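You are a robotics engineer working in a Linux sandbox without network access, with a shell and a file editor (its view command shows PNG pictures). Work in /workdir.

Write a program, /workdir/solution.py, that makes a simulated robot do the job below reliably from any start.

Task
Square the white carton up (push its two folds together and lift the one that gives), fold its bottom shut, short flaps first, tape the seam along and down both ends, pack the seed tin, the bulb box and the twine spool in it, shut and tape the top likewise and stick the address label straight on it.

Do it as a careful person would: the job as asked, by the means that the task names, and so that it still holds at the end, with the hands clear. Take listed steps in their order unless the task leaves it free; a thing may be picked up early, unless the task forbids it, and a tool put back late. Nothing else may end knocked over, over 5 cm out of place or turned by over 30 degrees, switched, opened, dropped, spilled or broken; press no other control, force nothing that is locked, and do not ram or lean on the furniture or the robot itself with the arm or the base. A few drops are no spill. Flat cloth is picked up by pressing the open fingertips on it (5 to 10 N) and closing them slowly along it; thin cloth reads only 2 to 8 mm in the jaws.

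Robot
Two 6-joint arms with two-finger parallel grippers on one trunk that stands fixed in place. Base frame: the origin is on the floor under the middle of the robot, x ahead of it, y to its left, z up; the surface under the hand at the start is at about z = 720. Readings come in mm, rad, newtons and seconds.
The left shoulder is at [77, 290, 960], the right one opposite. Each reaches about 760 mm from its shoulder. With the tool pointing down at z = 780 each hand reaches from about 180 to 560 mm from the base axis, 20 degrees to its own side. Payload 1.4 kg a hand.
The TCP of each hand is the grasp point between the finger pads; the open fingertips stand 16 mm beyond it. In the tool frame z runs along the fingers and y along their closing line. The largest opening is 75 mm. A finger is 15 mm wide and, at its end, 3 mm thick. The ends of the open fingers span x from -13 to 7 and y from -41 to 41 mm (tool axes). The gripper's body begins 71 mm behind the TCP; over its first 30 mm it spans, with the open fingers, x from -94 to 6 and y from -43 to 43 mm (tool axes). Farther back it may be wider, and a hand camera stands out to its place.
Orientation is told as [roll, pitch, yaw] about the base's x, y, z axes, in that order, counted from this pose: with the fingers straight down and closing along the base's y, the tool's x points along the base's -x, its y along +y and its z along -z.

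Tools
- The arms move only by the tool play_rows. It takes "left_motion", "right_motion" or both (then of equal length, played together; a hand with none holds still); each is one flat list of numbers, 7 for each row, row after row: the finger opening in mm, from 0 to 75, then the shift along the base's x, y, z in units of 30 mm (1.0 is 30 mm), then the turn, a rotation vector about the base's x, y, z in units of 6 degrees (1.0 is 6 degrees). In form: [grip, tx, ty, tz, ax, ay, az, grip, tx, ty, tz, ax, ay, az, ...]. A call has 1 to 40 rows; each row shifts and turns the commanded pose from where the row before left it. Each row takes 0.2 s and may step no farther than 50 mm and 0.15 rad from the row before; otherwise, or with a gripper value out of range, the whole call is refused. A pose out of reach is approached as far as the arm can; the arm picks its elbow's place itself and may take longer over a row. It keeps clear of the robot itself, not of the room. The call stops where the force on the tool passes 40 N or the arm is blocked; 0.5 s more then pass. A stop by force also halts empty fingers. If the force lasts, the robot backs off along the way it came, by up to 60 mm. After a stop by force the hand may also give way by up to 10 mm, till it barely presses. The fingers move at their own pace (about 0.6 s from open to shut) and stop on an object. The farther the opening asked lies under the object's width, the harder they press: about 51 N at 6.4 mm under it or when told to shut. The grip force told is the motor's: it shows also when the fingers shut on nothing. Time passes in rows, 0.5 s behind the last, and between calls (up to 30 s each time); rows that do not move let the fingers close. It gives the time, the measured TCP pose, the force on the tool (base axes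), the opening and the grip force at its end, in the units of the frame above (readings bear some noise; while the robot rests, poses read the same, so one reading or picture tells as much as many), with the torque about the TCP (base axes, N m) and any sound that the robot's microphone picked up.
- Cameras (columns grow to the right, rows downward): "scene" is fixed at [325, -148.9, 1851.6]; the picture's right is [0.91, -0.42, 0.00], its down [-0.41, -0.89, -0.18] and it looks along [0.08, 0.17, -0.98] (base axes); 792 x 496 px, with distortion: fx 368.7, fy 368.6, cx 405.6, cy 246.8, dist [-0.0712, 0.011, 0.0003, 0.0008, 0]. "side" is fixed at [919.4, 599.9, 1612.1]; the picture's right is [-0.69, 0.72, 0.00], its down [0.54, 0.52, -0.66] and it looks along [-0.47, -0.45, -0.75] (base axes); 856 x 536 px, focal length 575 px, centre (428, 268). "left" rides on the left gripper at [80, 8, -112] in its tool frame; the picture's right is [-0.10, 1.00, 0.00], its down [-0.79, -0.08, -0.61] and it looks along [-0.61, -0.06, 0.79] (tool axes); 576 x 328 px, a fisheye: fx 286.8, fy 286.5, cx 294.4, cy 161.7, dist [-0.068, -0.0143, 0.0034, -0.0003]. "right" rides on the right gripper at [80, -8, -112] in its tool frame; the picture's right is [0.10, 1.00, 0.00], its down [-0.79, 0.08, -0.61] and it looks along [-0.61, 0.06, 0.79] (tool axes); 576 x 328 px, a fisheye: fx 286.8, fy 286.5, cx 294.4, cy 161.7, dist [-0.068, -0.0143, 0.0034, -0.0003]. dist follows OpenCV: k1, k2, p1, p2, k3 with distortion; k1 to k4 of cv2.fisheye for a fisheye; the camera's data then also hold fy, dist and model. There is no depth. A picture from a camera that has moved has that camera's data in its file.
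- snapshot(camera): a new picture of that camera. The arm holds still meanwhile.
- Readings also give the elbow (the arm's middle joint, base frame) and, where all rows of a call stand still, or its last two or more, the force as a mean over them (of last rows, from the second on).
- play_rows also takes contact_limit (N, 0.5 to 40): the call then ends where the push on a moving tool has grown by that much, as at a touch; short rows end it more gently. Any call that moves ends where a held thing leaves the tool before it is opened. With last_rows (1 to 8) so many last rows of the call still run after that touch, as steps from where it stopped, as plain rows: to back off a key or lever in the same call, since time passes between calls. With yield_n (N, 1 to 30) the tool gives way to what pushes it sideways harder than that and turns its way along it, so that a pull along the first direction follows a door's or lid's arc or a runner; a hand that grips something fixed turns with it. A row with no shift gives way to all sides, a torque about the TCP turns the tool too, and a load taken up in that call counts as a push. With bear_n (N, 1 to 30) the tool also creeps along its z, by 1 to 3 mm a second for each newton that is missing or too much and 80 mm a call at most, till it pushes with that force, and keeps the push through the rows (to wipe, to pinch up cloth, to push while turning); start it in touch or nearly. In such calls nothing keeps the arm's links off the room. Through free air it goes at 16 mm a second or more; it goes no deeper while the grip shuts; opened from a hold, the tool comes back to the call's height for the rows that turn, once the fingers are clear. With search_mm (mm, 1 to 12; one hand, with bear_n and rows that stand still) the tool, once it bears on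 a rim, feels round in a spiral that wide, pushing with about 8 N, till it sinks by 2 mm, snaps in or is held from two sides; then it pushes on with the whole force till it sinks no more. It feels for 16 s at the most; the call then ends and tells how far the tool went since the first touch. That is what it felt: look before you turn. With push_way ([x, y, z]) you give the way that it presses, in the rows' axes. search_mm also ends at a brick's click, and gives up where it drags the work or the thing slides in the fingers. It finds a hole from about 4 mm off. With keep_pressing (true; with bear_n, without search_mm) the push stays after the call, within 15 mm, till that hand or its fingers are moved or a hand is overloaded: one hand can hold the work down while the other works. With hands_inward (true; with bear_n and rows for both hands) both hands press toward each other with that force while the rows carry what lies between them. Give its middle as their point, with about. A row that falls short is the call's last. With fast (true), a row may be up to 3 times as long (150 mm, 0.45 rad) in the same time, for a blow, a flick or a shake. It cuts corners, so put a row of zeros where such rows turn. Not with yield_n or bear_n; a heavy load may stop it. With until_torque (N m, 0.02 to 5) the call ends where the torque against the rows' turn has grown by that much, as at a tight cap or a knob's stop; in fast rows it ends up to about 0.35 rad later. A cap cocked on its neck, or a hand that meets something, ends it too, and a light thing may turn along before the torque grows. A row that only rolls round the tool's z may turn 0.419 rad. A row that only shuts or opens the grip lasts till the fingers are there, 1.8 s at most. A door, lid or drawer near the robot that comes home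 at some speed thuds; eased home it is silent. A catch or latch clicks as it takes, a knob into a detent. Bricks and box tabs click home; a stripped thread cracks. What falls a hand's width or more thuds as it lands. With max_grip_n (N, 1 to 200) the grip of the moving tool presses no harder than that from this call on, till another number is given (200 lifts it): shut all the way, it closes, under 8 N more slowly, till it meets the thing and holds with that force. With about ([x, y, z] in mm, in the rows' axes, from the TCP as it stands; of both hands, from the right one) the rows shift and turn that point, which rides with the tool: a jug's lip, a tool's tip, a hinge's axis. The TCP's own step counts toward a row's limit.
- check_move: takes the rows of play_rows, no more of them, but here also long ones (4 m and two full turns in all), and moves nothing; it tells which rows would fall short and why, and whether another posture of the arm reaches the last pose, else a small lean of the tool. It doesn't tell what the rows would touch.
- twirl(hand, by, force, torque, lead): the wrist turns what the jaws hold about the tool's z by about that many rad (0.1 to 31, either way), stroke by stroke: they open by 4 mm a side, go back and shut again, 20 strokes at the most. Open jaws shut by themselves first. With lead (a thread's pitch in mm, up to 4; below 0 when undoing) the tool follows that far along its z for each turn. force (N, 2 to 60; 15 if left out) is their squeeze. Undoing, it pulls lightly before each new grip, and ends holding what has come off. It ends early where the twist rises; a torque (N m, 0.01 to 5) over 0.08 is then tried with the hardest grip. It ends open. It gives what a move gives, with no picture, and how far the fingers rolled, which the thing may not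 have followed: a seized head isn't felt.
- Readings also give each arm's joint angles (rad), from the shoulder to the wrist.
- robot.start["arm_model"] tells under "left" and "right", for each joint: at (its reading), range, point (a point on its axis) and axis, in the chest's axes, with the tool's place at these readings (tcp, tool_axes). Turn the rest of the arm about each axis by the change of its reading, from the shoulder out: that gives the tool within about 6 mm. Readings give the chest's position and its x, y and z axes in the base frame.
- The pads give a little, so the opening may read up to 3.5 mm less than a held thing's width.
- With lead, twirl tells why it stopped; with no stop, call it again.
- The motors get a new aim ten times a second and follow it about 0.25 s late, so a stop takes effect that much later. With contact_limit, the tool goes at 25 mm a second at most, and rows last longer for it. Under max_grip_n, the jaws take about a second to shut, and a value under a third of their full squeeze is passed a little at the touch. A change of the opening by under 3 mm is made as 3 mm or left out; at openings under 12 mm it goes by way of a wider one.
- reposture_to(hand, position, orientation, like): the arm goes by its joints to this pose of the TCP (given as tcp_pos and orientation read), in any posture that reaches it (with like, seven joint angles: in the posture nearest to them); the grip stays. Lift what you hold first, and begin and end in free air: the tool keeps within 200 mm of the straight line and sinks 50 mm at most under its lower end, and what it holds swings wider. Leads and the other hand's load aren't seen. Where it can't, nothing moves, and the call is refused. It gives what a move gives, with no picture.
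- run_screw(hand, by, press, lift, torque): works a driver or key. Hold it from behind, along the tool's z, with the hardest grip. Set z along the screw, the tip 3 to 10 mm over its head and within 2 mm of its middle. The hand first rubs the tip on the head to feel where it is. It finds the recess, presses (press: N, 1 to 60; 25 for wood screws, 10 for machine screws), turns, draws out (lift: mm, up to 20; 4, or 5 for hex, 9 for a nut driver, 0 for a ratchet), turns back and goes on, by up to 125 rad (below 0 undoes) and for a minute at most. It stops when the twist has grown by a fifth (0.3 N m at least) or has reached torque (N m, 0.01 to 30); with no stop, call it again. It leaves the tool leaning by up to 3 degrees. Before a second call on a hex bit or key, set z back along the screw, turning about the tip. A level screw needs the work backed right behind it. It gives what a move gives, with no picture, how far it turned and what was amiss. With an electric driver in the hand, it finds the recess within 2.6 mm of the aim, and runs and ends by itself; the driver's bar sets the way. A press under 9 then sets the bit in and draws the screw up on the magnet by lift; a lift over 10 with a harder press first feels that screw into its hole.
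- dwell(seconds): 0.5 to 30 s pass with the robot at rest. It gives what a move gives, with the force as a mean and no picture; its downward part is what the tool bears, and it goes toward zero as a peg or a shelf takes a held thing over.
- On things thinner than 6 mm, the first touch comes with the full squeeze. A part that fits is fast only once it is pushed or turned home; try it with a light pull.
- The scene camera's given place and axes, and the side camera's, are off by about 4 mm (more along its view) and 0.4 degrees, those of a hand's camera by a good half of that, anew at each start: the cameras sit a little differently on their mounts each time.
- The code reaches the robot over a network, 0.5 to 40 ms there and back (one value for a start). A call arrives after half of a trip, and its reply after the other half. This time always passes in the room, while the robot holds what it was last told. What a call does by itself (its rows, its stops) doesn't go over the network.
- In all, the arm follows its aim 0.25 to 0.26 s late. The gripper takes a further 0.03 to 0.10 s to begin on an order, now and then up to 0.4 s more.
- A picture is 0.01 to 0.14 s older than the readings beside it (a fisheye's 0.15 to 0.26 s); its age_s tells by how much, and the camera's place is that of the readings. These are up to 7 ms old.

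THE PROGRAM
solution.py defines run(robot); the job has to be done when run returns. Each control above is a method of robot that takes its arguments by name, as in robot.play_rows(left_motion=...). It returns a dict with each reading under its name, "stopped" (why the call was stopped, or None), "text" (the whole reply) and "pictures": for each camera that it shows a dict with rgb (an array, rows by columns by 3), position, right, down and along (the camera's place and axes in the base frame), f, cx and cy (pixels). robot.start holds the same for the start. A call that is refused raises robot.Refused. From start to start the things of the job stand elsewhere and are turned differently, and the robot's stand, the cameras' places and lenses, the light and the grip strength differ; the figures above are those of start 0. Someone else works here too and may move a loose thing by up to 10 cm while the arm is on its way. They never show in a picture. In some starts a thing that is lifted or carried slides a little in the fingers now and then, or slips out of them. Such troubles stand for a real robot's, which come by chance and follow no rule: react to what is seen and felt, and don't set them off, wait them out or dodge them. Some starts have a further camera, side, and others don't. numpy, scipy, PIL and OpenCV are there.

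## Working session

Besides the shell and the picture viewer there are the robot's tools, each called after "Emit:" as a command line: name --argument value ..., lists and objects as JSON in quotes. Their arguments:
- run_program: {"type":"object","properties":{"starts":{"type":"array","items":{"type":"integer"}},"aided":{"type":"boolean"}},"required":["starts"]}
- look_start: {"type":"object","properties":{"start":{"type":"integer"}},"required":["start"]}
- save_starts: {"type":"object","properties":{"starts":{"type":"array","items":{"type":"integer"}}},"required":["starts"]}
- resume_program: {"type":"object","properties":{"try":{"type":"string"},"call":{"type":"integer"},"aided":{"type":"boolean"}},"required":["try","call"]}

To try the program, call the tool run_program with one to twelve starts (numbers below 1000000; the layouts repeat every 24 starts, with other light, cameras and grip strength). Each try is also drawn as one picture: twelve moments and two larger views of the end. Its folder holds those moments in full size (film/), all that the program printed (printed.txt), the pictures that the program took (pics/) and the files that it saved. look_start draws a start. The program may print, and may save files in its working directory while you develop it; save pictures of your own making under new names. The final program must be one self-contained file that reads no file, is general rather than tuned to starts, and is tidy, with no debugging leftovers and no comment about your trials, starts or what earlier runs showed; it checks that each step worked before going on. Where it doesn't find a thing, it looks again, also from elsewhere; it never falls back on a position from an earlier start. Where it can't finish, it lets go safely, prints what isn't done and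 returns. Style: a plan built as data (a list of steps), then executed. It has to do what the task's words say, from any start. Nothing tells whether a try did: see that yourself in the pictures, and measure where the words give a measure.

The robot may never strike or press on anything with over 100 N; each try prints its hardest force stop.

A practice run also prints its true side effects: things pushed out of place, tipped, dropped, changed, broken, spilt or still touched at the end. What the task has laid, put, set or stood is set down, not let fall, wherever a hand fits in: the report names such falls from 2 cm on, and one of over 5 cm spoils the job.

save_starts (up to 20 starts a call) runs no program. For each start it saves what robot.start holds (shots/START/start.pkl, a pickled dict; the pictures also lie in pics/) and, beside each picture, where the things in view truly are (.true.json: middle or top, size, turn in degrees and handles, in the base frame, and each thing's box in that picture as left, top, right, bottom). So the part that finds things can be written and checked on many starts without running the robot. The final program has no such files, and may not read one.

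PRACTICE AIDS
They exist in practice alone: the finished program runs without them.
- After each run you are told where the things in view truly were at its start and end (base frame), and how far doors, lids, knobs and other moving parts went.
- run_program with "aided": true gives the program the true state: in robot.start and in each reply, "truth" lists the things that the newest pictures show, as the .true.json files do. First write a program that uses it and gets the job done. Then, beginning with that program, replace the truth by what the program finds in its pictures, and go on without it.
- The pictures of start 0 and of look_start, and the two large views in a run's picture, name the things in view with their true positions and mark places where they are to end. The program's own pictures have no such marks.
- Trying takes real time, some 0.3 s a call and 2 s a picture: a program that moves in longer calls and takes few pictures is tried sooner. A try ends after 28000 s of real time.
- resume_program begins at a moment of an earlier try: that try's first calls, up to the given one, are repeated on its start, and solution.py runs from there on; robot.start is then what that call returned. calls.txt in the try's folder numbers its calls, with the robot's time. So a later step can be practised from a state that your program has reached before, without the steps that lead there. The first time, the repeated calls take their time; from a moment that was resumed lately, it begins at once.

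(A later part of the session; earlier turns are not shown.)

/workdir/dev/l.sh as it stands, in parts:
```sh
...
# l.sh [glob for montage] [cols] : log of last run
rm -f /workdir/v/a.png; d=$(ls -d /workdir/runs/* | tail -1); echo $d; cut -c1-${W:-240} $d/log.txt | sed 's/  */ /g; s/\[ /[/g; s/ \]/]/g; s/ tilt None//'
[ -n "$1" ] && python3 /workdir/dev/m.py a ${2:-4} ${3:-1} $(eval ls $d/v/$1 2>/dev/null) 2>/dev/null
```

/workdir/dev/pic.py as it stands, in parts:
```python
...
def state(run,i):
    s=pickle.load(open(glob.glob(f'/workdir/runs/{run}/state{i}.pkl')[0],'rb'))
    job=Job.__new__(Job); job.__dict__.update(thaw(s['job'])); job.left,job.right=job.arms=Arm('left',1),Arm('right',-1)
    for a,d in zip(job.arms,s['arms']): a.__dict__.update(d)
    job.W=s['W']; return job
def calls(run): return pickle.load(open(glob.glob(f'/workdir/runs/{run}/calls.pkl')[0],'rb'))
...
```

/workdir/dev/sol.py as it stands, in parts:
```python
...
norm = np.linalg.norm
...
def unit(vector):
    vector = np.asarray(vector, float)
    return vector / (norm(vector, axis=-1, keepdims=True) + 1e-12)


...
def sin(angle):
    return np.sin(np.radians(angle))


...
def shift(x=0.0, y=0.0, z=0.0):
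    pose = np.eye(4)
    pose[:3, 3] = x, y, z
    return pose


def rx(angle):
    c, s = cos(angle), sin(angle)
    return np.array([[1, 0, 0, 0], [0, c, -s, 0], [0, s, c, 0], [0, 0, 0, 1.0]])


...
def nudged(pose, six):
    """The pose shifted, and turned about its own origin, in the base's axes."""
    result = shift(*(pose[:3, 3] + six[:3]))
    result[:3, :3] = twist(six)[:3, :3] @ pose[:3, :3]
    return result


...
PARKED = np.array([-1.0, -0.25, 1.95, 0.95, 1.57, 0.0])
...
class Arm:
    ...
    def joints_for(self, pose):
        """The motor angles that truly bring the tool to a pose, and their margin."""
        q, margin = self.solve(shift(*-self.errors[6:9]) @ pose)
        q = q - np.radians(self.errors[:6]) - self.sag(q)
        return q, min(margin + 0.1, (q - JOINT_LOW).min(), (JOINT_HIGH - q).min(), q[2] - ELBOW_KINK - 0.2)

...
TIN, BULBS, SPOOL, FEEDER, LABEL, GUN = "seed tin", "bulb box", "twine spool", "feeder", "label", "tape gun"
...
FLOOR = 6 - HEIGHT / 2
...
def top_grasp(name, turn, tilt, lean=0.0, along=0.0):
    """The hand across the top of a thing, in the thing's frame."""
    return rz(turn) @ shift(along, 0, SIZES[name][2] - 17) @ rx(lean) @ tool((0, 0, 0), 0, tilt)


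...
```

Emit:
run_program --starts '[2,5,7,8,10,11,21,20]' --aided true

```text
start 2: the program ran to its end; ended at 1520 s after 629 calls; force stops 0; side effects: none; picture: runs/091_start2/film.png
truly, at the start (base frame, mm): seed tin middle [529.0, -301.0, 734.0], turned 159.0 degrees; white carton inside top [451.0, 83.0, 798.0], turned -78.0 degrees; bulb box middle [563.0, -451.0, 740.0], turned -104.0 degrees; twine spool middle [387.0, 560.0, 740.0], turned 30.0 degrees; address label middle [658.0, -243.0, 795.0], turned -115.0 degrees; white carton left bottom flap middle [405.0, 104.0, 728.0], turned to 0.0 degrees (shut 90.0, open 0.0); white carton front bottom flap middle [408.0, 74.0, 722.0], turned to 0.0 degrees (shut 90.0, open 0.0); white carton back bottom flap middle [440.0, -73.0, 731.0], turned to 0.0 degrees (shut 90.0, open 0.0); white carton left wall middle [488.0, 122.0, 728.0], turned to 2.0 degrees (shut 90.0, open 0.0); white carton back wall middle [527.0, -54.0, 731.0], turned to 178.0 degrees (shut 90.0, open 0.0); white carton left top flap middle [571.0, 140.0, 728.0], turned to 0.0 degrees (shut 90.0, open 0.0); white carton front top flap middle [581.0, 112.0, 722.0], turned to 0.0 degrees (shut 90.0, open 0.0); white carton back top flap middle [614.0, -35.0, 731.0], turned to 0.0 degrees (shut 90.0, open 0.0); label feeder middle [681.0, -254.0, 757.0], turned -115.0 degrees; red tape gun middle [575.0, 375.0, 749.0], turned 7.0 degrees
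truly, at the end (base frame, mm): seed tin middle [491.0, 74.0, 741.0], turned -135.0 degrees; white carton inside top [492.0, 16.0, 728.0], turned -133.0 degrees; bulb box middle [550.0, 18.0, 747.0], turned -134.0 degrees; twine spool middle [473.0, -26.0, 747.0], turned -9.0 degrees; address label middle [512.0, -2.0, 825.0], turned -45.0 degrees
truly, parts that move: white carton left bottom flap turns from 90 (shut) to 0 (open) degrees: 0 at the start, -1 to 111.9 on the way, 89.7 at the end; white carton front bottom flap turns from 90 (shut) to 0 (open) degrees: 0 at the start, -2.7 to 90.3 on the way, 90 at the end; white carton back bottom flap turns from 90 (shut) to 0 (open) degrees: 0 at the start, -3.2 to 90.3 on the way, 90 at the end; white carton left wall turns from 90 (shut) to 0 (open) degrees: 2 at the start, 2 to 135 on the way, 89.6 at the end; white carton back wall turns from 90 (shut) to 0 (open) degrees: 178 at the start, 45 to 178 on the way, 90.4 at the end; white carton left top flap turns from 90 (shut) to 0 (open) degrees: 0 at the start, -0.5 to 110.2 on the way, 89.9 at the end; white carton front top flap turns from 90 (shut) to 0 (open) degrees: 0 at the start, -0.6 to 90.3 on the way, 90.2 at the end; white carton back top flap turns from 90 (shut) to 0 (open) degrees: 0 at the start, -5.8 to 90.3 on the way, 90.2 at the end

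start 5: the program ran to its end; ended at 1637 s after 641 calls; force stops 0; side effects: none; picture: runs/091_start5/film.png
truly, at the start (base frame, mm): seed tin middle [451.0, -375.0, 734.0], turned 19.0 degrees; white carton inside top [442.0, -5.0, 798.0], turned -82.0 degrees; bulb box middle [495.0, -510.0, 740.0], turned -162.0 degrees; twine spool middle [426.0, 403.0, 740.0], turned -136.0 degrees; address label middle [629.0, -378.0, 795.0], turned -114.0 degrees; white carton left bottom flap middle [398.0, 20.0, 728.0], turned to 0.0 degrees (shut 90.0, open 0.0); white carton front bottom flap middle [398.0, -11.0, 722.0], turned to 0.0 degrees (shut 90.0, open 0.0); white carton left wall middle [482.0, 32.0, 728.0], turned to 2.0 degrees (shut 90.0, open 0.0); white carton left top flap middle [566.0, 44.0, 728.0], turned to 0.0 degrees (shut 90.0, open 0.0); white carton back bottom flap middle [420.0, -159.0, 731.0], turned to 0.0 degrees (shut 90.0, open 0.0); white carton front top flap middle [574.0, 14.0, 722.0], turned to 0.0 degrees (shut 90.0, open 0.0); white carton back wall middle [508.0, -147.0, 731.0], turned to 178.0 degrees (shut 90.0, open 0.0); white carton right bottom flap middle [428.0, -188.0, 724.0], turned to -0.0 degrees (shut 90.0, open 0.0); white carton right wall middle [512.0, -177.0, 724.0], turned to 2.0 degrees (shut 90.0, open 0.0); white carton back top flap middle [596.0, -134.0, 731.0], turned to 0.0 degrees (shut 90.0, open 0.0); red tape gun middle [633.0, 241.0, 749.0], turned 11.0 degrees
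truly, at the end (base frame, mm): seed tin middle [495.0, 81.0, 741.0], turned 46.0 degrees; bulb box middle [554.0, 21.0, 747.0], turned -135.0 degrees; twine spool middle [478.0, -22.0, 747.0], turned 17.0 degrees; address label middle [517.0, 2.0, 825.0], turned -44.0 degrees
truly, parts that move: white carton left bottom flap turns from 90 (shut) to 0 (open) degrees: 0 at the start, -0.9 to 112.3 on the way, 89.7 at the end; white carton front bottom flap turns from 90 (shut) to 0 (open) degrees: 0 at the start, -3.5 to 90.3 on the way, 90 at the end; white carton left wall turns from 90 (shut) to 0 (open) degrees: 2 at the start, 2 to 135 on the way, 89.6 at the end; white carton left top flap turns from 90 (shut) to 0 (open) degrees: 0 at the start, -0.6 to 106.7 on the way, 89.9 at the end; white carton back bottom flap turns from 90 (shut) to 0 (open) degrees: 0 at the start, -4.1 to 90.3 on the way, 90 at the end; white carton front top flap turns from 90 (shut) to 0 (open) degrees: 0 at the start, -0.4 to 90.3 on the way, 90.2 at the end; white carton back wall turns from 90 (shut) to 0 (open) degrees: 178 at the start, 45 to 178 on the way, 90.4 at the end; white carton right bottom flap turns from 90 (shut) to 0 (open) degrees: -0 at the start, -1.3 to 105.9 on the way, 89.7 at the end
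Trying to tape the bottom: stopped in row 8 (left hand): the held thing left the tool; the commanded pose is now the measured one.
Trying to tape the bottom: the tape has gaps.

start 7: the program ran to its end; ended at 1504 s after 608 calls; force stops 0; side effects: none; picture: runs/091_start7/film.png
truly, at the start (base frame, mm): white carton middle [515.0, 53.0, 722.0], turned -87.0 degrees; seed tin middle [326.0, -227.0, 734.0], turned 20.0 degrees; white carton inside top [470.0, 51.0, 798.0], turned -87.0 degrees; bulb box middle [345.0, -427.0, 740.0], turned 106.0 degrees; twine spool middle [397.0, 501.0, 740.0], turned -17.0 degrees; address label middle [545.0, -335.0, 795.0], turned -88.0 degrees; white carton back bottom flap middle [434.0, -101.0, 731.0], turned to 0.0 degrees (shut 90.0, open 0.0); white carton back wall middle [523.0, -96.0, 731.0], turned to 178.0 degrees (shut 90.0, open 0.0); label feeder middle [571.0, -334.0, 757.0], turned -88.0 degrees; red tape gun middle [530.0, 327.0, 749.0], turned 21.0 degrees; white carton front bottom flap middle [426.0, 49.0, 722.0], turned to 0.0 degrees (shut 90.0, open 0.0); white carton back top flap middle [612.0, -91.0, 731.0], turned to 0.0 degrees (shut 90.0, open 0.0); white carton left bottom flap middle [428.0, 79.0, 728.0], turned to 0.0 degrees (shut 90.0, open 0.0); white carton left wall middle [513.0, 84.0, 728.0], turned to 2.0 degrees (shut 90.0, open 0.0); white carton front top flap middle [603.0, 58.0, 722.0], turned to 0.0 degrees (shut 90.0, open 0.0); white carton left top flap middle [598.0, 88.0, 728.0], turned to 0.0 degrees (shut 90.0, open 0.0)
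truly, at the end (base frame, mm): white carton middle [549.0, -49.0, 772.0], turned -132.0 degrees; seed tin middle [486.0, 55.0, 741.0], turned 47.0 degrees; white carton inside top [492.0, 2.0, 728.0], turned -132.0 degrees; bulb box middle [550.0, 5.0, 747.0], turned -133.0 degrees; twine spool middle [478.0, -37.0, 747.0], turned 33.0 degrees; address label middle [519.0, -16.0, 825.0], turned -42.0 degrees
truly, parts that move: white carton back bottom flap turns from 90 (shut) to 0 (open) degrees: 0 at the start, -2.9 to 90.3 on the way, 90 at the end; white carton back wall turns from 90 (shut) to 0 (open) degrees: 178 at the start, 45 to 178 on the way, 90.3 at the end; white carton front bottom flap turns from 90 (shut) to 0 (open) degrees: 0 at the start, -2.6 to 90.3 on the way, 90 at the end; white carton back top flap turns from 90 (shut) to 0 (open) degrees: 0 at the start, -11.6 to 90.3 on the way, 90.2 at the end; white carton left bottom flap turns from 90 (shut) to 0 (open) degrees: 0 at the start, -1.7 to 110.7 on the way, 89.7 at the end; white carton left wall turns from 90 (shut) to 0 (open) degrees: 2 at the start, 2 to 135 on the way, 89.7 at the end; white carton front top flap turns from 90 (shut) to 0 (open) degrees: 0 at the start, -2.2 to 90.3 on the way, 90.2 at the end; white carton left top flap turns from 90 (shut) to 0 (open) degrees: 0 at the start, -0.7 to 107.8 on the way, 89.9 at the end

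start 8: the program ran to its end; ended at 1677 s after 669 calls; force stops 0; side effects: none; picture: runs/091_start8/film.png
truly, at the start (base frame, mm): seed tin middle [451.0, -278.0, 734.0], turned 120.0 degrees; white carton inside top [460.0, 89.0, 798.0], turned -85.0 degrees; bulb box middle [532.0, -479.0, 740.0], turned 95.0 degrees; twine spool middle [502.0, 512.0, 740.0], turned -156.0 degrees; address label middle [565.0, -285.0, 795.0], turned -101.0 degrees; white carton right bottom flap middle [436.0, -94.0, 724.0], turned to -0.0 degrees (shut 90.0, open 0.0); white carton back bottom flap middle [429.0, -64.0, 731.0], turned to 0.0 degrees (shut 90.0, open 0.0); white carton left bottom flap middle [418.0, 116.0, 728.0], turned to 0.0 degrees (shut 90.0, open 0.0); white carton front bottom flap middle [416.0, 86.0, 722.0], turned to 0.0 degrees (shut 90.0, open 0.0); white carton right wall middle [520.0, -87.0, 724.0], turned to 2.0 degrees (shut 90.0, open 0.0); white carton back wall middle [518.0, -56.0, 731.0], turned to 178.0 degrees (shut 90.0, open 0.0); label feeder middle [591.0, -290.0, 757.0], turned -101.0 degrees; white carton left wall middle [502.0, 123.0, 728.0], turned to 2.0 degrees (shut 90.0, open 0.0); white carton right top flap middle [605.0, -79.0, 724.0], turned to -0.0 degrees (shut 90.0, open 0.0); white carton back top flap middle [606.0, -49.0, 731.0], turned to 0.0 degrees (shut 90.0, open 0.0); white carton left top flap middle [587.0, 130.0, 728.0], turned to 0.0 degrees (shut 90.0, open 0.0)
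truly, at the end (base frame, mm): seed tin middle [507.0, 69.0, 741.0], turned -132.0 degrees; bulb box middle [568.0, 12.0, 747.0], turned -134.0 degrees; twine spool middle [498.0, -33.0, 747.0], turned -9.0 degrees; address label middle [535.0, -12.0, 825.0], turned -43.0 degrees
truly, parts that move: white carton right bottom flap turns from 90 (shut) to 0 (open) degrees: -0 at the start, -0.5 to 115.8 on the way, 89.7 at the end; white carton back bottom flap turns from 90 (shut) to 0 (open) degrees: 0 at the start, -3.2 to 90.3 on the way, 90 at the end; white carton left bottom flap turns from 90 (shut) to 0 (open) degrees: 0 at the start, -0.7 to 112.1 on the way, 89.7 at the end; white carton front bottom flap turns from 90 (shut) to 0 (open) degrees: 0 at the start, -3 to 90.3 on the way, 90 at the end; white carton right wall turns from 90 (shut) to 0 (open) degrees: 2 at the start, 2 to 135 on the way, 89.6 at the end; white carton back wall turns from 90 (shut) to 0 (open) degrees: 178 at the start, 45 to 178 on the way, 90.4 at the end; white carton left wall turns from 90 (shut) to 0 (open) degrees: 2 at the start, 2 to 135 on the way, 89.6 at the end; white carton right top flap turns from 90 (shut) to 0 (open) degrees: -0 at the start, -1.5 to 118.1 on the way, 89.9 at the end
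Trying to tape the bottom: the tape has gaps.

start 10: the program ran to its end; ended at 1553 s after 614 calls; force stops 0; side effects: none; picture: runs/091_start10/film.png
truly, at the start (base frame, mm): white carton middle [455.0, 11.0, 722.0], turned 9.0 degrees; seed tin middle [441.0, -344.0, 734.0], turned -172.0 degrees; white carton inside top [461.0, -33.0, 798.0], turned 9.0 degrees; bulb box middle [530.0, -476.0, 740.0], turned 168.0 degrees; twine spool middle [412.0, 457.0, 740.0], turned -125.0 degrees; address label middle [489.0, -203.0, 795.0], turned -99.0 degrees; white carton left top flap middle [412.0, 91.0, 728.0], turned to 0.0 degrees (shut 90.0, open 0.0); white carton front top flap middle [442.0, 99.0, 722.0], turned to 0.0 degrees (shut 90.0, open 0.0); white carton left wall middle [425.0, 7.0, 728.0], turned to 2.0 degrees (shut 90.0, open 0.0); label feeder middle [515.0, -207.0, 757.0], turned -99.0 degrees; white carton left bottom flap middle [438.0, -77.0, 728.0], turned to 0.0 degrees (shut 90.0, open 0.0); white carton front bottom flap middle [468.0, -77.0, 722.0], turned to 0.0 degrees (shut 90.0, open 0.0); white carton back top flap middle [590.0, 121.0, 731.0], turned to 0.0 degrees (shut 90.0, open 0.0); white carton back wall middle [603.0, 33.0, 731.0], turned to 178.0 degrees (shut 90.0, open 0.0); red tape gun middle [542.0, 273.0, 749.0], turned 18.0 degrees; white carton back bottom flap middle [616.0, -55.0, 731.0], turned to 0.0 degrees (shut 90.0, open 0.0)
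truly, at the end (base frame, mm): seed tin middle [450.0, 157.0, 741.0], turned -121.0 degrees; white carton inside top [465.0, 99.0, 728.0], turned -121.0 degrees; bulb box middle [521.0, 112.0, 747.0], turned -120.0 degrees; twine spool middle [453.0, 55.0, 747.0], turned -70.0 degrees; address label middle [492.0, 82.0, 825.0], turned -31.0 degrees
truly, parts that move: white carton left top flap turns from 90 (shut) to 0 (open) degrees: 0 at the start, -0.7 to 107.7 on the way, 89.9 at the end; white carton front top flap turns from 90 (shut) to 0 (open) degrees: 0 at the start, -0.3 to 90.3 on the way, 90.3 at the end; white carton left wall turns from 90 (shut) to 0 (open) degrees: 2 at the start, 2 to 135 on the way, 89.6 at the end; white carton left bottom flap turns from 90 (shut) to 0 (open) degrees: 0 at the start, -0.8 to 112.3 on the way, 89.7 at the end; white carton front bottom flap turns from 90 (shut) to 0 (open) degrees: 0 at the start, -3.1 to 90.3 on the way, 90 at the end; white carton back top flap turns from 90 (shut) to 0 (open) degrees: 0 at the start, -5.1 to 90.3 on the way, 90.3 at the end; white carton back wall turns from 90 (shut) to 0 (open) degrees: 178 at the start, 45 to 178 on the way, 90.4 at the end; white carton back bottom flap turns from 90 (shut) to 0 (open) degrees: 0 at the start, -3.6 to 90.3 on the way, 90 at the end

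start 11: the program ran to its end; ended at 1602 s after 647 calls; force stops 0; side effects: none; picture: runs/091_start11/film.png
truly, at the start (base frame, mm): seed tin middle [407.0, -241.0, 734.0], turned 67.0 degrees; white carton inside top [458.0, 109.0, 799.0], turned -99.0 degrees; bulb box middle [490.0, -412.0, 740.0], turned -3.0 degrees; twine spool middle [489.0, 561.0, 740.0], turned 123.0 degrees; address label middle [598.0, -231.0, 795.0], turned -58.0 degrees; white carton left bottom flap middle [423.0, 145.0, 728.0], turned to 0.0 degrees (shut 90.0, open 0.0); white carton front bottom flap middle [415.0, 116.0, 722.0], turned to 0.0 degrees (shut 90.0, open 0.0); white carton left wall middle [507.0, 131.0, 728.0], turned to 2.0 degrees (shut 90.0, open 0.0); white carton back bottom flap middle [391.0, -32.0, 731.0], turned to 0.0 degrees (shut 90.0, open 0.0); white carton right bottom flap middle [390.0, -63.0, 724.0], turned to -0.0 degrees (shut 90.0, open 0.0); white carton back wall middle [479.0, -46.0, 731.0], turned to 178.0 degrees (shut 90.0, open 0.0); white carton left top flap middle [591.0, 118.0, 728.0], turned to 0.0 degrees (shut 90.0, open 0.0); white carton front top flap middle [590.0, 88.0, 722.0], turned to 0.0 degrees (shut 90.0, open 0.0); white carton right wall middle [474.0, -76.0, 724.0], turned to 2.0 degrees (shut 90.0, open 0.0); white carton back top flap middle [566.0, -60.0, 731.0], turned to 0.0 degrees (shut 90.0, open 0.0); red tape gun middle [565.0, 354.0, 749.0], turned 17.0 degrees
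truly, at the end (base frame, mm): seed tin middle [500.0, 78.0, 741.0], turned 46.0 degrees; white carton inside top [501.0, 24.0, 728.0], turned -135.0 degrees; bulb box middle [558.0, 22.0, 747.0], turned 40.0 degrees; twine spool middle [476.0, -67.0, 753.0], turned 135.0 degrees; address label middle [520.0, 3.0, 825.0], turned -46.0 degrees
truly, parts that move: white carton left bottom flap turns from 90 (shut) to 0 (open) degrees: 0 at the start, -0.9 to 112.8 on the way, 89.7 at the end; white carton front bottom flap turns from 90 (shut) to 0 (open) degrees: 0 at the start, -3.3 to 90.3 on the way, 90 at the end; white carton left wall turns from 90 (shut) to 0 (open) degrees: 2 at the start, 2 to 135 on the way, 89.7 at the end; white carton back bottom flap turns from 90 (shut) to 0 (open) degrees: 0 at the start, -3.4 to 90.3 on the way, 90 at the end; white carton right bottom flap turns from 90 (shut) to 0 (open) degrees: -0 at the start, -2.1 to 105.5 on the way, 89.7 at the end; white carton back wall turns from 90 (shut) to 0 (open) degrees: 178 at the start, 45 to 178 on the way, 90.3 at the end; white carton left top flap turns from 90 (shut) to 0 (open) degrees: 0 at the start, -0.7 to 108.5 on the way, 89.9 at the end; white carton front top flap turns from 90 (shut) to 0 (open) degrees: 0 at the start, -1.6 to 90.3 on the way, 90.3 at the end

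start 21: the program ran to its end; ended at 1124 s after 433 calls; force stops 0; side effects: none; picture: runs/091_start21/film.png
truly, at the start (base frame, mm): white carton middle [451.0, 109.0, 722.0], turned -12.0 degrees; seed tin middle [434.0, -164.0, 734.0], turned 99.0 degrees; white carton inside top [442.0, 65.0, 798.0], turned -12.0 degrees; bulb box middle [419.0, -459.0, 740.0], turned -116.0 degrees; twine spool middle [430.0, 461.0, 740.0], turned -89.0 degrees; address label middle [577.0, -232.0, 795.0], turned -122.0 degrees; white carton left wall middle [421.0, 115.0, 728.0], turned to 2.0 degrees (shut 90.0, open 0.0); white carton left top flap middle [438.0, 198.0, 728.0], turned to 0.0 degrees (shut 90.0, open 0.0); white carton left bottom flap middle [404.0, 31.0, 728.0], turned to 0.0 degrees (shut 90.0, open 0.0); white carton front top flap middle [468.0, 196.0, 722.0], turned to 0.0 degrees (shut 90.0, open 0.0); white carton front bottom flap middle [433.0, 22.0, 722.0], turned to 0.0 degrees (shut 90.0, open 0.0); red tape gun middle [514.0, 304.0, 749.0], turned 10.0 degrees; white carton back wall middle [598.0, 79.0, 731.0], turned to 178.0 degrees (shut 90.0, open 0.0); white carton back top flap middle [615.0, 166.0, 731.0], turned to 0.0 degrees (shut 90.0, open 0.0); white carton back bottom flap middle [580.0, -8.0, 731.0], turned to 0.0 degrees (shut 90.0, open 0.0); white carton right bottom flap middle [610.0, -11.0, 724.0], turned to -0.0 degrees (shut 90.0, open 0.0)
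truly, at the end (base frame, mm): white carton middle [481.0, -80.0, 772.0], turned -139.0 degrees; seed tin middle [438.0, 35.0, 741.0], turned -140.0 degrees; white carton inside top [431.0, -22.0, 728.0], turned -139.0 degrees; bulb box middle [490.0, -26.0, 747.0], turned -140.0 degrees; twine spool middle [430.0, 461.0, 740.0], turned -89.0 degrees; address label middle [577.0, -232.0, 795.0], turned -122.0 degrees; red tape gun middle [553.0, 505.0, 749.0], turned -45.0 degrees
truly, parts that move: white carton left wall turns from 90 (shut) to 0 (open) degrees: 2 at the start, 2 to 135 on the way, 89.6 at the end; white carton left top flap turns from 90 (shut) to 0 (open) degrees: 0 at the start, -0.8 to 0.4 on the way, -0.8 at the end; white carton left bottom flap turns from 90 (shut) to 0 (open) degrees: 0 at the start, -0.4 to 113.2 on the way, 89.8 at the end; white carton front top flap turns from 90 (shut) to 0 (open) degrees: 0 at the start, -0.5 to 14.3 on the way, 0.3 at the end; white carton front bottom flap turns from 90 (shut) to 0 (open) degrees: 0 at the start, -3.6 to 90.3 on the way, 90.1 at the end; white carton back wall turns from 90 (shut) to 0 (open) degrees: 178 at the start, 45 to 178 on the way, 90.4 at the end; white carton back top flap turns from 90 (shut) to 0 (open) degrees: 0 at the start, -0.8 to 3.2 on the way, -0.8 at the end; white carton back bottom flap turns from 90 (shut) to 0 (open) degrees: 0 at the start, -4.1 to 90.3 on the way, 90.1 at the end
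Trying to pack the twine spool: a flap is not in the fingers.
Trying to pack the twine spool: a flap is not in the fingers.
Trying to pack the twine spool: a flap is not in the fingers.
Trying to pack the twine spool: a flap is not in the fingers.
EXC 18 a flap is not in the fingers

start 20: the program ran to its end; ended at 1537 s after 605 calls; force stops 0; side effects: none; picture: runs/091_start20/film.png
truly, at the start (base frame, mm): white carton middle [493.0, 145.0, 722.0], turned -75.0 degrees; seed tin middle [421.0, -210.0, 734.0], turned 130.0 degrees; white carton inside top [450.0, 133.0, 798.0], turned -75.0 degrees; bulb box middle [541.0, -355.0, 740.0], turned -1.0 degrees; twine spool middle [385.0, 500.0, 740.0], turned 27.0 degrees; address label middle [630.0, -208.0, 795.0], turned -64.0 degrees; white carton left bottom flap middle [404.0, 152.0, 728.0], turned to 0.0 degrees (shut 90.0, open 0.0); white carton front bottom flap middle [408.0, 122.0, 722.0], turned to 0.0 degrees (shut 90.0, open 0.0); white carton left wall middle [486.0, 174.0, 728.0], turned to 2.0 degrees (shut 90.0, open 0.0); white carton back bottom flap middle [446.0, -23.0, 731.0], turned to 0.0 degrees (shut 90.0, open 0.0); white carton right bottom flap middle [457.0, -51.0, 724.0], turned to -0.0 degrees (shut 90.0, open 0.0); white carton left top flap middle [568.0, 195.0, 728.0], turned to 0.0 degrees (shut 90.0, open 0.0); white carton back wall middle [532.0, 0.0, 731.0], turned to 178.0 degrees (shut 90.0, open 0.0); white carton front top flap middle [579.0, 167.0, 722.0], turned to 0.0 degrees (shut 90.0, open 0.0); white carton back top flap middle [618.0, 22.0, 731.0], turned to 0.0 degrees (shut 90.0, open 0.0)
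truly, at the end (base frame, mm): white carton middle [549.0, -42.0, 772.0], turned -132.0 degrees; seed tin middle [493.0, 68.0, 741.0], turned -133.0 degrees; white carton inside top [492.0, 10.0, 728.0], turned -132.0 degrees; bulb box middle [549.0, 11.0, 747.0], turned 45.0 degrees; twine spool middle [478.0, -38.0, 747.0], turned 77.0 degrees; address label middle [516.0, -8.0, 825.0], turned -43.0 degrees
truly, parts that move: white carton left bottom flap turns from 90 (shut) to 0 (open) degrees: 0 at the start, -0.9 to 110.8 on the way, 89.7 at the end; white carton front bottom flap turns from 90 (shut) to 0 (open) degrees: 0 at the start, -3 to 90.3 on the way, 90 at the end; white carton left wall turns from 90 (shut) to 0 (open) degrees: 2 at the start, 2 to 135 on the way, 89.6 at the end; white carton back bottom flap turns from 90 (shut) to 0 (open) degrees: 0 at the start, -3.4 to 90.3 on the way, 90 at the end; white carton right bottom flap turns from 90 (shut) to 0 (open) degrees: -0 at the start, -0.5 to 121.8 on the way, 89.7 at the end; white carton left top flap turns from 90 (shut) to 0 (open) degrees: 0 at the start, -1.3 to 106.7 on the way, 89.9 at the end; white carton back wall turns from 90 (shut) to 0 (open) degrees: 178 at the start, 45 to 178 on the way, 90.4 at the end; white carton front top flap turns from 90 (shut) to 0 (open) degrees: 0 at the start, -1.3 to 90.3 on the way, 90.2 at the end
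```

```bash
cd /workdir; dev/lg 091_start21 16 19 | cut -c1-200 | head -50; echo; dev/lg 091_start11 18 19 | cut -c1-220|head -12; for s in 2 5 7 8 10 11 20 21; do echo $s $(grep -h -E "taped|rise|print " runs/091_start$s/log.txt | sed 's/^\[[^]]*\] //; s/taped /t/; s/rise /r/' | cut -c1-28); done
```

```text
[331] == 16
[332] [465 108] 102.5 c 91 [0 -1 1 2] [72] | [464 110 728] y-77.0
[340] [440 -25] 40.4 c 91 [1 0 -1 1] [81] | [442 -25 728] y-140.0
[341] False bulb box [433 -463 740] y-116.0 seed tin [408 -323 734] y-90.0 twine spool [436 457 740] y-89.0
[342] see [406 -322] 90 | seed tin [408 -323 734] y-90.0
[362] [440 -24] 40.4 c 90 [2 -2 -2 3] [85] | [439 -23 728] y-140.0
[362] True bulb box [433 -463 740] y-116.0 seed tin [447 33 741] y-140.0 twine spool [436 457 740] y-89.0
[363] == 17
[365] False bulb box [433 -463 740] y-116.0 seed tin [447 33 741] y-140.0 twine spool [436 457 740] y-89.0
[366] see [429 -462] 64 | bulb box [433 -463 740] y-116.0
[386] [419 -41] 40.6 c 91 [-21 1 19 -1] [80] | [441 -26 728] y-139.0
[386] True bulb box [500 -30 747] y-140.0 seed tin [448 31 741] y-140.0 twine spool [436 457 740] y-89.0
[387] == 18
[391] TROUBLE a flap is not in the fingers ['pack:1819', 'turn:1541', 'grip_short_flaps:1481', 'check_flaps:1488']
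[402] TROUBLE a flap is not in the fingers ['pack:1819', 'turn:1541', 'grip_short_flaps:1481', 'check_flaps:1488']
[413] TROUBLE a flap is not in the fingers ['pack:1819', 'turn:1541', 'grip_short_flaps:1481', 'check_flaps:1488']
[424] TROUBLE a flap is not in the fingers ['pack:1819', 'turn:1541', 'grip_short_flaps:1481', 'check_flaps:1488']
[431] EXC Failed(Failed('a flap is not in the fingers')) ['attempt:1914']

[417] == 18
[418] [443 -29] 41.7 c 90 [1 -1 -1 0] [67] | [441 -30 728] y-139.0
[419] False bulb box [498 -36 747] y37.0 seed tin [447 25 741] y41.0 twine spool [401 418 740] y-59.0
[420] see [400 419] 10 | twine spool [401 418 740] y-59.0
[447] [447 -32] 41.3 c 91 [2 -5 -1 2] [69] | [442 -30 728] y-139.0
[447] True bulb box [500 -35 747] y35.0 seed tin [447 25 741] y41.0 twine spool [393 -77 753] y-62.0 t90
[448] == 19
2 r7.3 r6.3 t1.0 t1.0 t1.0 t0.0 r8.1 r9.2 t1.0 t1.0 t1.0 print None 0.48 address labe print 0 0.93 address label [
5 r3.5 r4.0 t1.0 t0.75 t1.0 t1.0 r2.6 t1.0 t1.0 t1.0 t0.0 r2.5 r1.8 t1.0 t1.0 t1.0 print None 0.34 address labe print 0 0.85 address label [
7 r6.0 r5.3 t1.0 t1.0 t1.0 t0.0 r6.5 r6.7 t1.0 t1.0 t1.0 print None 0.36 address labe print 0 0.93 address label [
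8 r4.4 r4.0 t1.0 t0.75 t1.0 t1.0 r3.9 t1.0 t1.0 t1.0 t0.0 r5.1 r5.6 t1.0 t1.0 t1.0 print None 0.39 address labe print 0 0.91 address label [
10 r7.8 r5.9 t1.0 t1.0 t1.0 t0.0 r4.6 r4.5 t1.0 t1.0 t1.0 print None 0.37 address labe print -1 0.85 address label
11 r3.0 r3.0 t1.0 t1.0 t1.0 t0.0 r2.3 r3.2 t1.0 t1.0 t1.0 print None 0.32 address labe print 0 0.91 address label [
20 r8.6 r7.7 t1.0 t1.0 t1.0 t0.0 r6.8 r9.6 t1.0 t1.0 t1.0 print None 0.36 address labe print 0 0.89 address label [
21 r4.4 r3.3 t1.0 t1.0 t1.0 t0.0
```

```bash
cd /workdir && cat dev/src/40_carton.py; cat dev/pic.py; dev/tr 091_start11 420 447 | cut -c1-150; dev/tr 091_start20 395 425 | grep -E "lower_into|close_on" | cut -c1-150
```

```text
# ---------------------------------------------------------------- the opened carton

# Search grids: the steps of shift, turn, shear and flap angle, and how many of each to either side.
COARSE_GRIDS = ((8, 4, 0, 0), (17, 11, 0, 0)), ((7, 4, 0, 8), (10, 7, 0, 11))
FINE_GRIDS = ((2.5, 1.5, 3, 3), (3, 2, 2, 30)), ((1.5, 1, 2, 2), (2, 1, 2, 4)), ((0.7, 0.4, 0.7, 1), (2, 2, 1, 2))


def tape_mask(picture):
    r, g, b = balanced(picture)
    return ndimage.binary_opening((r > 1.9 * b) & (g > 1.35 * b) & (r > 0.25), np.ones((2, 2)))


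def taped(picture, face, stretch):
    """The share of a stretch of a face's x axis that is under tape, which is redder than the card beside it."""
    red, _, blue = np.moveaxis(picture.colours(grid(face, stretch, (-7, 0, 7, -55, 55))) + 8.0, 2, 0)
    return (red[:3] / blue[:3] > 1.25 * np.median(red[3:] / blue[3:])).mean()


def covered(picture, balls):
    """The pixels that some balls hide."""
    mask = np.zeros(picture.grey.shape, np.uint8)
    radii = (balls[:, 3] + 9) * picture.focal[0] / norm(balls[:, :3] - picture.pose[:3, 3], axis=1)
    for pixel, radius in zip(picture.project(balls[:, :3]).astype(int).tolist(), radii):
        cv2.circle(mask, pixel, int(radius + 1), 1, -1)
    return mask > 0


def edge_maps(picture, hidden):
    """How much each pixel speaks for (above 0) or against an edge, in twelve directions; then for a brown cut edge.

    Beside that, how much more it speaks against one by looking like the bare table.
    """
    red, _, blue = np.moveaxis(np.log(picture.rgb.astype(np.float32) + 25), 2, 0)
    unknown = hidden | ndimage.binary_dilation(ndimage.binary_erosion(tape_mask(picture)), iterations=4)
    u, v = np.meshgrid(np.arange(-6, 7), np.arange(-6, 7))
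    edges, cuts = [], []
    for angle in range(0, 180, 15):
        along, across = (u * cos(angle) + v * sin(angle)) / 2.5, v * cos(angle) - u * sin(angle)
        bell = np.exp(-(along ** 2 + across ** 2) / 2)
        step, line = (bell * (np.average(shape, weights=bell) - shape) / bell.sum() for shape in (across, across ** 2))
        edges.append(np.hypot(cv2.filter2D(blue, -1, step), cv2.filter2D(blue, -1, line)) / 0.06)
        cuts.append(cv2.filter2D(red - blue, -1, line).clip(0) / 0.035)
    strength = np.float32(edges + cuts)
    bare = ~ndimage.binary_fill_holes(ndimage.maximum_filter(balanced(picture).mean(0), 3) > 1.15)
    doubt = np.float32([bare] * 12 + [0 * bare] * 12) * 0.7 / (1 + (2 * strength) ** 2)
    return (strength / (strength + 1) - 0.22) * ~unknown, doubt * ~unknown


def rim(panel):
    """Points round a panel: each with the next 1 mm along the edge and, on a flap, one 1 mm out of the cut."""
    _, y, z = panel.half
    is_flap = 2 * z < FLAP + 1
    corners = np.array([(0, y, -z), (0, y, z), (0, -y, z), (0, -y, -z), (0, y, -z)])[:5 - is_flap]
    return carry(panel.pose, np.vstack([
        np.linspace(a, b, int(norm(b - a) / 12) + 2)[1:-1, None] + [0 * X, unit(b - a), is_flap * np.cross(unit(b - a), X)]
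        for a, b in zip(corners, corners[1:])]))


def in_sight(points, eye, panels):
    """Which points no panel hides from the eye."""
    seen = np.ones(len(points), bool)
    for panel in panels:
        start, end = carry(inverse(panel.pose), points), carry(inverse(panel.pose), eye)
        crossing = start + (end - start) * (start[:, :1] / (start[:, :1] - end[0]))
        seen &= (start[:, 0] * np.sign(end[0]) > -1) | (abs(crossing) > panel.half).any(1)
    return seen


def carton_edges(picture, carton, angles, searching):
    """The edge points in sight, which of them show a cut, and their weights for the body and each flap's angles."""
    panels, eye = carton.panels(), picture.pose[:3, 3]
    parts = list(enumerate(panels))[4:] + [(i, carton.flap_panel(i, a)) for i in range(4) for a in angles[i]]
    rims = [rim(panel) for _, panel in parts]
    rims = [r[in_sight(r[:, 0], eye, panels[:i] + panels[i + 1:])] for (i, _), r in zip(parts, rims)]
    rims[:8] = [np.vstack(rims[:8])]
    points, body = np.vstack(rims), len(rims[0])
    pixels = picture.project(points[:, 0])
    along = picture.project(points[:, 1]) - pixels
    # Edges that fall on the body's in the picture add little.
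    crowd = (np.exp(-cdist(pixels, pixels[:body]) ** 2 / 8) * (unit(along) @ unit(along[:body]).T) ** 4).sum(1)
    crowd[body:] = 1 + 4 * searching * crowd[body:]
    facing = ((points[:, 2] - points[:, 0]) * unit(eye - points[:, 0])).sum(1).clip(0.3) - 0.3
    weights = np.repeat(np.eye(len(rims)), [len(r) for r in rims], 0) * norm(along, axis=1, keepdims=True)
    weights = np.vstack([weights * ((1 - facing) / crowd)[:, None], 3 * (weights * facing[:, None])[facing > 0]])
    return (np.vstack([points, points[facing > 0]]), np.arange(len(weights)) >= len(points),
            np.float32(weights / norm(along, axis=1).max()))


def fit_carton(picture, maps, carton, expected, steps, counts):
    """The best-matching carton on a grid of shifts, turns and shears, each flap at its best angle; and its score."""
    shifts, turns, shears, swings = (step * np.arange(-count, count + 1) for step, count in zip(steps, counts))
    shifts = np.array([(x, y, 0) for x in shifts for y in shifts])
    maps = ndimage.maximum_filter(maps, (1, 3, 3)) if steps[0] > 4 else maps
    angles = [np.unique([SHUT] if angle == SHUT else np.clip(angle + swings, -25, 89)) for angle in carton.flaps[:4]]
    best = (-np.inf,)
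    for shear in shears:
        sheared = carton.sheared(carton.corner + shear)
        edges, cut, weights = carton_edges(picture, sheared, angles, swings.max() > 20)
        for turn in turns:
            pose = nudged(sheared.pose, np.array([0, 0, 0, 0, 0, turn]))
            points = carry(pose @ inverse(sheared.pose), edges)
            direction = np.round(bearing(np.diff(picture.project(points), axis=1)[:, 0].T) / 15) % 12
            pixels = picture.project(points[:, 0] + shifts[:, None]).clip(0, np.array(maps.shape[:0:-1]) - 1)
            pixels[..., 1] += (direction + 12 * cut) * maps.shape[1]
            scores = cv2.remap(maps.reshape(-1, maps.shape[2]), np.float32(pixels), None, cv2.INTER_LINEAR) @ weights
            body, *flaps = np.split(scores, np.cumsum([1, *map(len, angles[:3])]), 1)
            flaps = [score - np.minimum(abs(a - usual) / 16, 2) for score, a, usual in zip(flaps, angles, expected.flaps)]
            total = body[:, 0] + sum(score.max(1) for score in flaps) - abs(sheared.corner - expected.corner) / 8
            at = total.argmax()
            if total[at] > best[0]:
                found = sheared.folded({i: float(angles[i][flaps[i][at].argmax()]) for i in range(4)})
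                best = total[at], found._replace(pose=shift(*shifts[at]) @ pose)
    return best


def find_carton(picture, guesses, balls):
    """The carton in a picture from above, starting from guesses at it; or None. The balls may hide parts of it."""
    maps, doubt = edge_maps(picture, covered(picture, balls))
    fits = []
    for guess, coarse in product(guesses, COARSE_GRIDS):
        carton = fit_carton(picture, maps - doubt, guess, guess, *coarse)[1]
        fits.append((*fit_carton(picture, maps - doubt, carton, guess, *FINE_GRIDS[0]), guess))
    score, carton, guess = max(fits, key=lambda fit: fit[0])
    for fine in FINE_GRIDS[1:]:
        score, carton = fit_carton(picture, maps, carton, guess, *fine)
    find_carton.last = [round(float(score))]
    return carton if score > (15 if carton.flaps[LEFT] == SHUT else 32) else None


def lying_carton(flat, corner):
    return Carton(flat @ shift(-75, 0, 1.5) @ rx(90) @ rz(180 + corner) @ shift(-WIDTH / 2) @ rz(-corner), corner)


def find_lying(picture, before, balls):
    """The flat carton's pose and None; or, if it is open to some degree, its pose if flat and the carton; or None."""
    flat = find_flat(picture)
    if flat is not None:
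        return flat, None
    carton = find_carton(picture, [lying_carton(before, corner) for corner in (79, 58, 38, 18)], balls)
    if carton is None:
        return None
    return on_table(*carton.wall(LEFT)[:2, 3], bearing(-carton.pose[:, 0])) @ shift(75), carton
import sys,json,glob,pickle; sys.path.insert(0,'/workdir/dev')
from sol import *
from PIL import Image
def load(f):
    d=json.load(open(f[:-4]+'.json')); d['rgb']=np.array(Image.open(f).convert('RGB')); return Picture(d)
def scenes(run): return sorted(glob.glob(f'/workdir/runs/{run}/pics/*scene.png'),key=lambda f:int(f.split('/')[-1].split('_')[0]))
def crop(p,ctr,r=66,k=3):
    u,v=p.project(np.array(ctr,float)).astype(int); im=cv2.resize(p.rgb[v-r:v+r,u-r:u+r],None,fx=k,fy=k,interpolation=cv2.INTER_CUBIC)
    return im,(lambda P:(p.project(P)-[u-r,v-r]+.5)*k-.5)
def sheet(ims,cols=4,out='a'):
    ims=list(ims); ims+=[ims[0]*0]*(-len(ims)%cols); Image.fromarray(np.vstack([np.hstack(ims[i:i+cols]) for i in range(0,len(ims),cols)])).save(f'/workdir/v/{out}.png')
def overlay(p,c,txt='',r=70,k=2.6):
    im,px=crop(p,c.pose[:3,3],r,k); P=c.panels()
    for i,b in enumerate(P):
        q=rim(b)[:,0]; q=q[in_sight(q,p.pose[:3,3],P[:i]+P[i+1:])]
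        for u in px(q): cv2.circle(im,tuple(np.int32(u*16)),20,(255,0,0) if i<4 else (0,90,255),-1,cv2.LINE_AA,4)
    cv2.putText(im,txt,(2,12),0,.42,(255,255,0)); return im
def thaw(v):
    if isinstance(v,tuple) and v and isinstance(v[0],str) and v[0][0]=='@': return globals()[v[0][1:]](*v[1])
    if isinstance(v,dict): return {k:thaw(x) for k,x in v.items()}
    return [thaw(x) for x in v] if isinstance(v,list) else v
def state(run,i):
    s=pickle.load(open(glob.glob(f'/workdir/runs/{run}/state{i}.pkl')[0],'rb'))
    job=Job.__new__(Job); job.__dict__.update(thaw(s['job'])); job.left,job.right=job.arms=Arm('left',1),Arm('right',-1)
    for a,d in zip(job.arms,s['arms']): a.__dict__.update(d)
    job.W=s['W']; return job
def calls(run): return pickle.load(open(glob.glob(f'/workdir/runs/{run}/calls.pkl')[0],'rb'))
def hand_pics(run,job):
    """(n, arm, Picture, bent) for every hand picture of a run"""
    fs=sorted([f for f in glob.glob(f'/workdir/runs/{run}/pics/*.png') if f.endswith(('left.png','right.png')) and not f.split('/')[-1].startswith('000')],key=lambda f:int(f.split('/')[-1].split('_')[0]))
    out=[]
    for n,name,k,r in calls(run):
        if name!='snapshot': last=r
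        elif k['camera'] in('left','right'):
            a=getattr(job,k['camera']); a.joints=np.delete(last[a.name+'_joint angles'],2); a.way=np.zeros(6); out.append([n,a,None,a.bent,last[a.name+'_width']])
    for o,f in zip(out[::-1],fs[::-1]): o[2]=load(f); o[2].pose=o[1].camera_pose(o[3])
    return out
np.set_printoptions(precision=1,suppress=True,linewidth=200)
def snaps(run,cam='scene'):
    fs=sorted(glob.glob(f'/workdir/runs/{run}/pics/*{cam}.png'),key=lambda f:int(f.split('/')[-1].split('_')[0]))
    return dict(zip([c[0] for c in calls(run) if c[1]=='snapshot' and c[2]['camera']==cam][::-1],fs[::-1]))
421 pick 7 l [392 432 847] lag[4 -6 3] a1 w75
424 close_on 3 l [391 431 772] lag[5 -4 0] a0 w75
426 close_on 4 l [394 428 770] lag[2 -1 2] a0 w75
428 close_on 4 l [396 429 771] lag[0 -1 0] a0 w75
430 close_on 5 l [400 421 744] lag[-1 -1 -1] a0 w75
431 close_on 8 l [401 420 742] lag[-1 1 1] a0 w51
432 close_on 14 l [403 421 808] lag[-4 -1 0] a1 w51
433 lower_into 7 l [423 -50 961] lag[3 -1 1] a1 w51
435 lower_into 8 l [423 -50 956] lag[3 -1 6] a1 w51
437 lower_into 8 l [422 -49 954] lag[4 -2 8] a1 w51
439 lower_into 8 l [422 -49 954] lag[4 -2 8] a1 w51
441 lower_into 8 l [423 -49 955] lag[3 -2 7] a1 w51
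442 lower_into 9 l [410 -71 764] lag[10 0 3] a2 w51
443 lower_into 14 l [410 -72 762] lag[9 0 -8] a2 w51
444 lower_into 15 l [409 -68 741] lag[11 -4 13] a2 w64
445 lower_into 16 l [423 -50 967] lag[3 -1 -5] a1 w64
446 lower_into 17 l [201 529 996] lag[2 3 -3] a1 w64
395 close_on 4 l [394 502 770] lag[1 -1 2] a0 w75
397 close_on 5 l [389 501 745] lag[-3 1 -2] a0 w75
398 close_on 8 l [387 500 742] lag[-1 2 1] a0 w51
399 close_on 14 l [387 500 806] lag[0 2 2] a0 w51
400 lower_into 7 l [434 -50 964] lag[-4 0 -2] a1 w51
402 lower_into 9 l [423 -69 767] lag[1 -2 1] a0 w51
403 lower_into 14 l [425 -71 754] lag[-1 -1 -1] a0 w51
404 lower_into 15 l [426 -70 755] lag[-2 -1 -2] a0 w64
405 lower_into 16 l [431 -53 961] lag[0 3 1] a0 w64
406 lower_into 17 l [222 531 990] lag[-3 3 1] a1 w64
```

```bash
cd /workdir/dev && cat > d4.py <<'EOF'
from pic import *
np.set_printoptions(precision=3,suppress=True,linewidth=200)
for run,ns in (('091_start11',(433,435,441,442,443,444)),('091_start20',(400,402))):
    C={c[0]:c for c in calls(run)}; j=state(run,18); a=j.left
    for n in ns: print(n,np.delete(C[n][3]['left_joint angles'],2),C[n][3]['left_ft_force'])
for run in ['091_start%d'%s for s in (2,5,7,8,10,11,20)]+['087_start%d'%s for s in (4,6,12)]:
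    j=state(run,18); arm=j.left; along,across,lean=-46,-21,-11; grasp=top_grasp(SPOOL,0,-16)
    def hand(up, share=1.0, swing=0.0):
        place = shift(along * (0.6 + 0.4 * share), across * share, FLOOR + up + 28 * abs(sin(lean)))
        pose = j.carton.pose @ place @ rx(lean * share) @ grasp
        return nudged(pose, np.r_[0, 0, 0, swing * unit(np.cross(pose[:3, 3] - arm.base, Z))])
    print(run,[round(arm.joints_for(h)[1],2) for h in (hand(205,0,20),hand(160,.25,13),hand(110,.5,7),hand(55),hand(205,0,28),hand(110,.5,12))],arm.errors[:6])
EOF
python3 d4.py
```

```text
433 [0.555 0.737 0.934 1.175 1.213 1.299] [-8.6, 5.2, -4.0]
435 [0.553 0.75  0.925 1.183 1.223 1.299] [-9.4, 5.4, -3.9]
441 [0.553 0.761 0.909 1.197 1.22  1.299] [-7.9, 4.6, -4.1]
442 [0.607 1.082 1.072 0.857 1.218 1.34 ] [-0.5, -0.2, 4.1]
443 [0.607 1.086 1.075 0.848 1.22  1.34 ] [-3.9, 3.8, 9.5]
444 [0.607 1.127 1.075 0.826 1.234 1.342] [-0.2, -1.0, 2.8]
400 [0.571 0.738 0.913 1.178 1.234 1.279] [-9.4, 4.9, -3.7]
402 [0.616 1.056 1.1   0.833 1.243 1.337] [0.5, 1.4, 2.8]
091_start2 [np.float64(0.36), np.float64(0.39), np.float64(0.46), np.float64(0.58), np.float64(0.62), np.float64(0.63)] [-0.451 -1.011  0.343 -0.045 -1.899 -0.945]
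091_start5 [np.float64(0.31), np.float64(0.34), np.float64(0.41), np.float64(0.52), np.float64(0.58), np.float64(0.58)] [-0.307 -0.524 -0.01  -1.149 -1.465 -2.632]
091_start7 [np.float64(0.3), np.float64(0.33), np.float64(0.4), np.float64(0.48), np.float64(0.6), np.float64(0.58)] [ 0.367 -1.16   0.253  0.469 -0.42  -1.001]
091_start8 [np.float64(0.33), np.float64(0.36), np.float64(0.42), np.float64(0.47), np.float64(0.62), np.float64(0.61)] [-0.942 -0.699  0.301  2.354 -2.202 -4.206]
091_start10 [np.float64(0.38), np.float64(0.41), np.float64(0.49), np.float64(0.6), np.float64(0.63), np.float64(0.65)] [-0.398 -1.226  0.291 -0.437 -1.852 -3.463]
091_start11 [np.float64(0.34), np.float64(0.37), np.float64(0.43), np.float64(0.54), np.float64(0.62), np.float64(0.61)] [ 0.025 -0.882  0.599  0.783  0.705 -1.208]
091_start20 [np.float64(0.36), np.float64(0.4), np.float64(0.47), np.float64(0.58), np.float64(0.64), np.float64(0.64)] [ 0.369 -0.926  0.139  1.702  0.635 -0.588]
087_start4 [np.float64(0.45), np.float64(0.49), np.float64(0.56), np.float64(0.68), np.float64(0.7), np.float64(0.72)] [ 0.74  -0.981  0.23   3.293  1.515 -1.219]
087_start6 [np.float64(0.32), np.float64(0.36), np.float64(0.43), np.float64(0.54), np.float64(0.6), np.float64(0.6)] [-0.51  -0.554 -0.005  0.882  0.264  0.035]
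087_start12 [np.float64(0.39), np.float64(0.42), np.float64(0.49), np.float64(0.61), np.float64(0.66), np.float64(0.66)] [ 0.393 -0.711 -0.107  1.227 -0.562  2.689]
```

```bash
cd /workdir/dev && cat > d5.py <<'EOF'
from pic import *
import sys
for run in sys.argv[1:]:
  for side in ('left','right'):
    out=[]
    for n,name,k,r in calls(run):
        if name=='play_rows' and side+'_motion' in k:
            q=np.delete(r[side+'_joint angles'],2)
            if norm(q-PARKED)<.09: out.append(f"{n}:{norm(q-PARKED)*1000:.0f}")
        if name=='reposture_to' and k['hand']==side: out.append(f'R{n}')
    print(run,side,*out)
EOF
python3 d5.py 091_start11 091_start20; grep -v "^[0-9]" ../runs/091_start11/trace.txt | sort | uniq -c | cut -c1-200
```

```text
091_start11 left R1 37:33 101:33 121:33 128:33 134:36 155:33 171:15 181:34 195:12 209:33 233:25 247:37 266:43 318:18 324:29 331:30 342:33 353:25 446:26 456:31 470:24 484:48 508:32 521:39 540:37 593:23 599:26 618:23 644:48
091_start11 right R2 64:44 83:22 128:14 134:20 155:12 171:18 181:19 209:18 233:18 247:15 255:27 266:22 318:43 324:5 331:20 342:32 353:28 382:35 415:32 456:22 484:41 508:37 521:46 529:36 540:35 593:25 599:46 641:47
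091_start20 left R1 36:27 101:18 108:14 131:19 R147 150:23 160:15 174:11 188:16 208:15 222:17 241:39 295:16 301:13 308:18 318:28 329:17 388:38 406:19 416:12 430:24 444:22 465:12 478:32 497:14 545:28 551:26 571:30 602:35
091_start20 right R2 62:28 82:40 108:31 131:20 R148 150:13 160:29 188:29 208:16 222:28 230:19 241:16 295:19 301:11 308:11 318:19 329:22 353:18 379:21 416:17 444:24 465:19 478:19 486:32 497:13 545:32 551:17 599:45
     12      ['heard: rip']
      2      ['heard: rip, rip']
      1      ['heard: rip, rip, rip']
      2      ['heard: rip, rip, rip, rip']
      1      ['heard: rip, snap']
      3      ['heard: rip, snap, rip']
      3      ['heard: snap']
```

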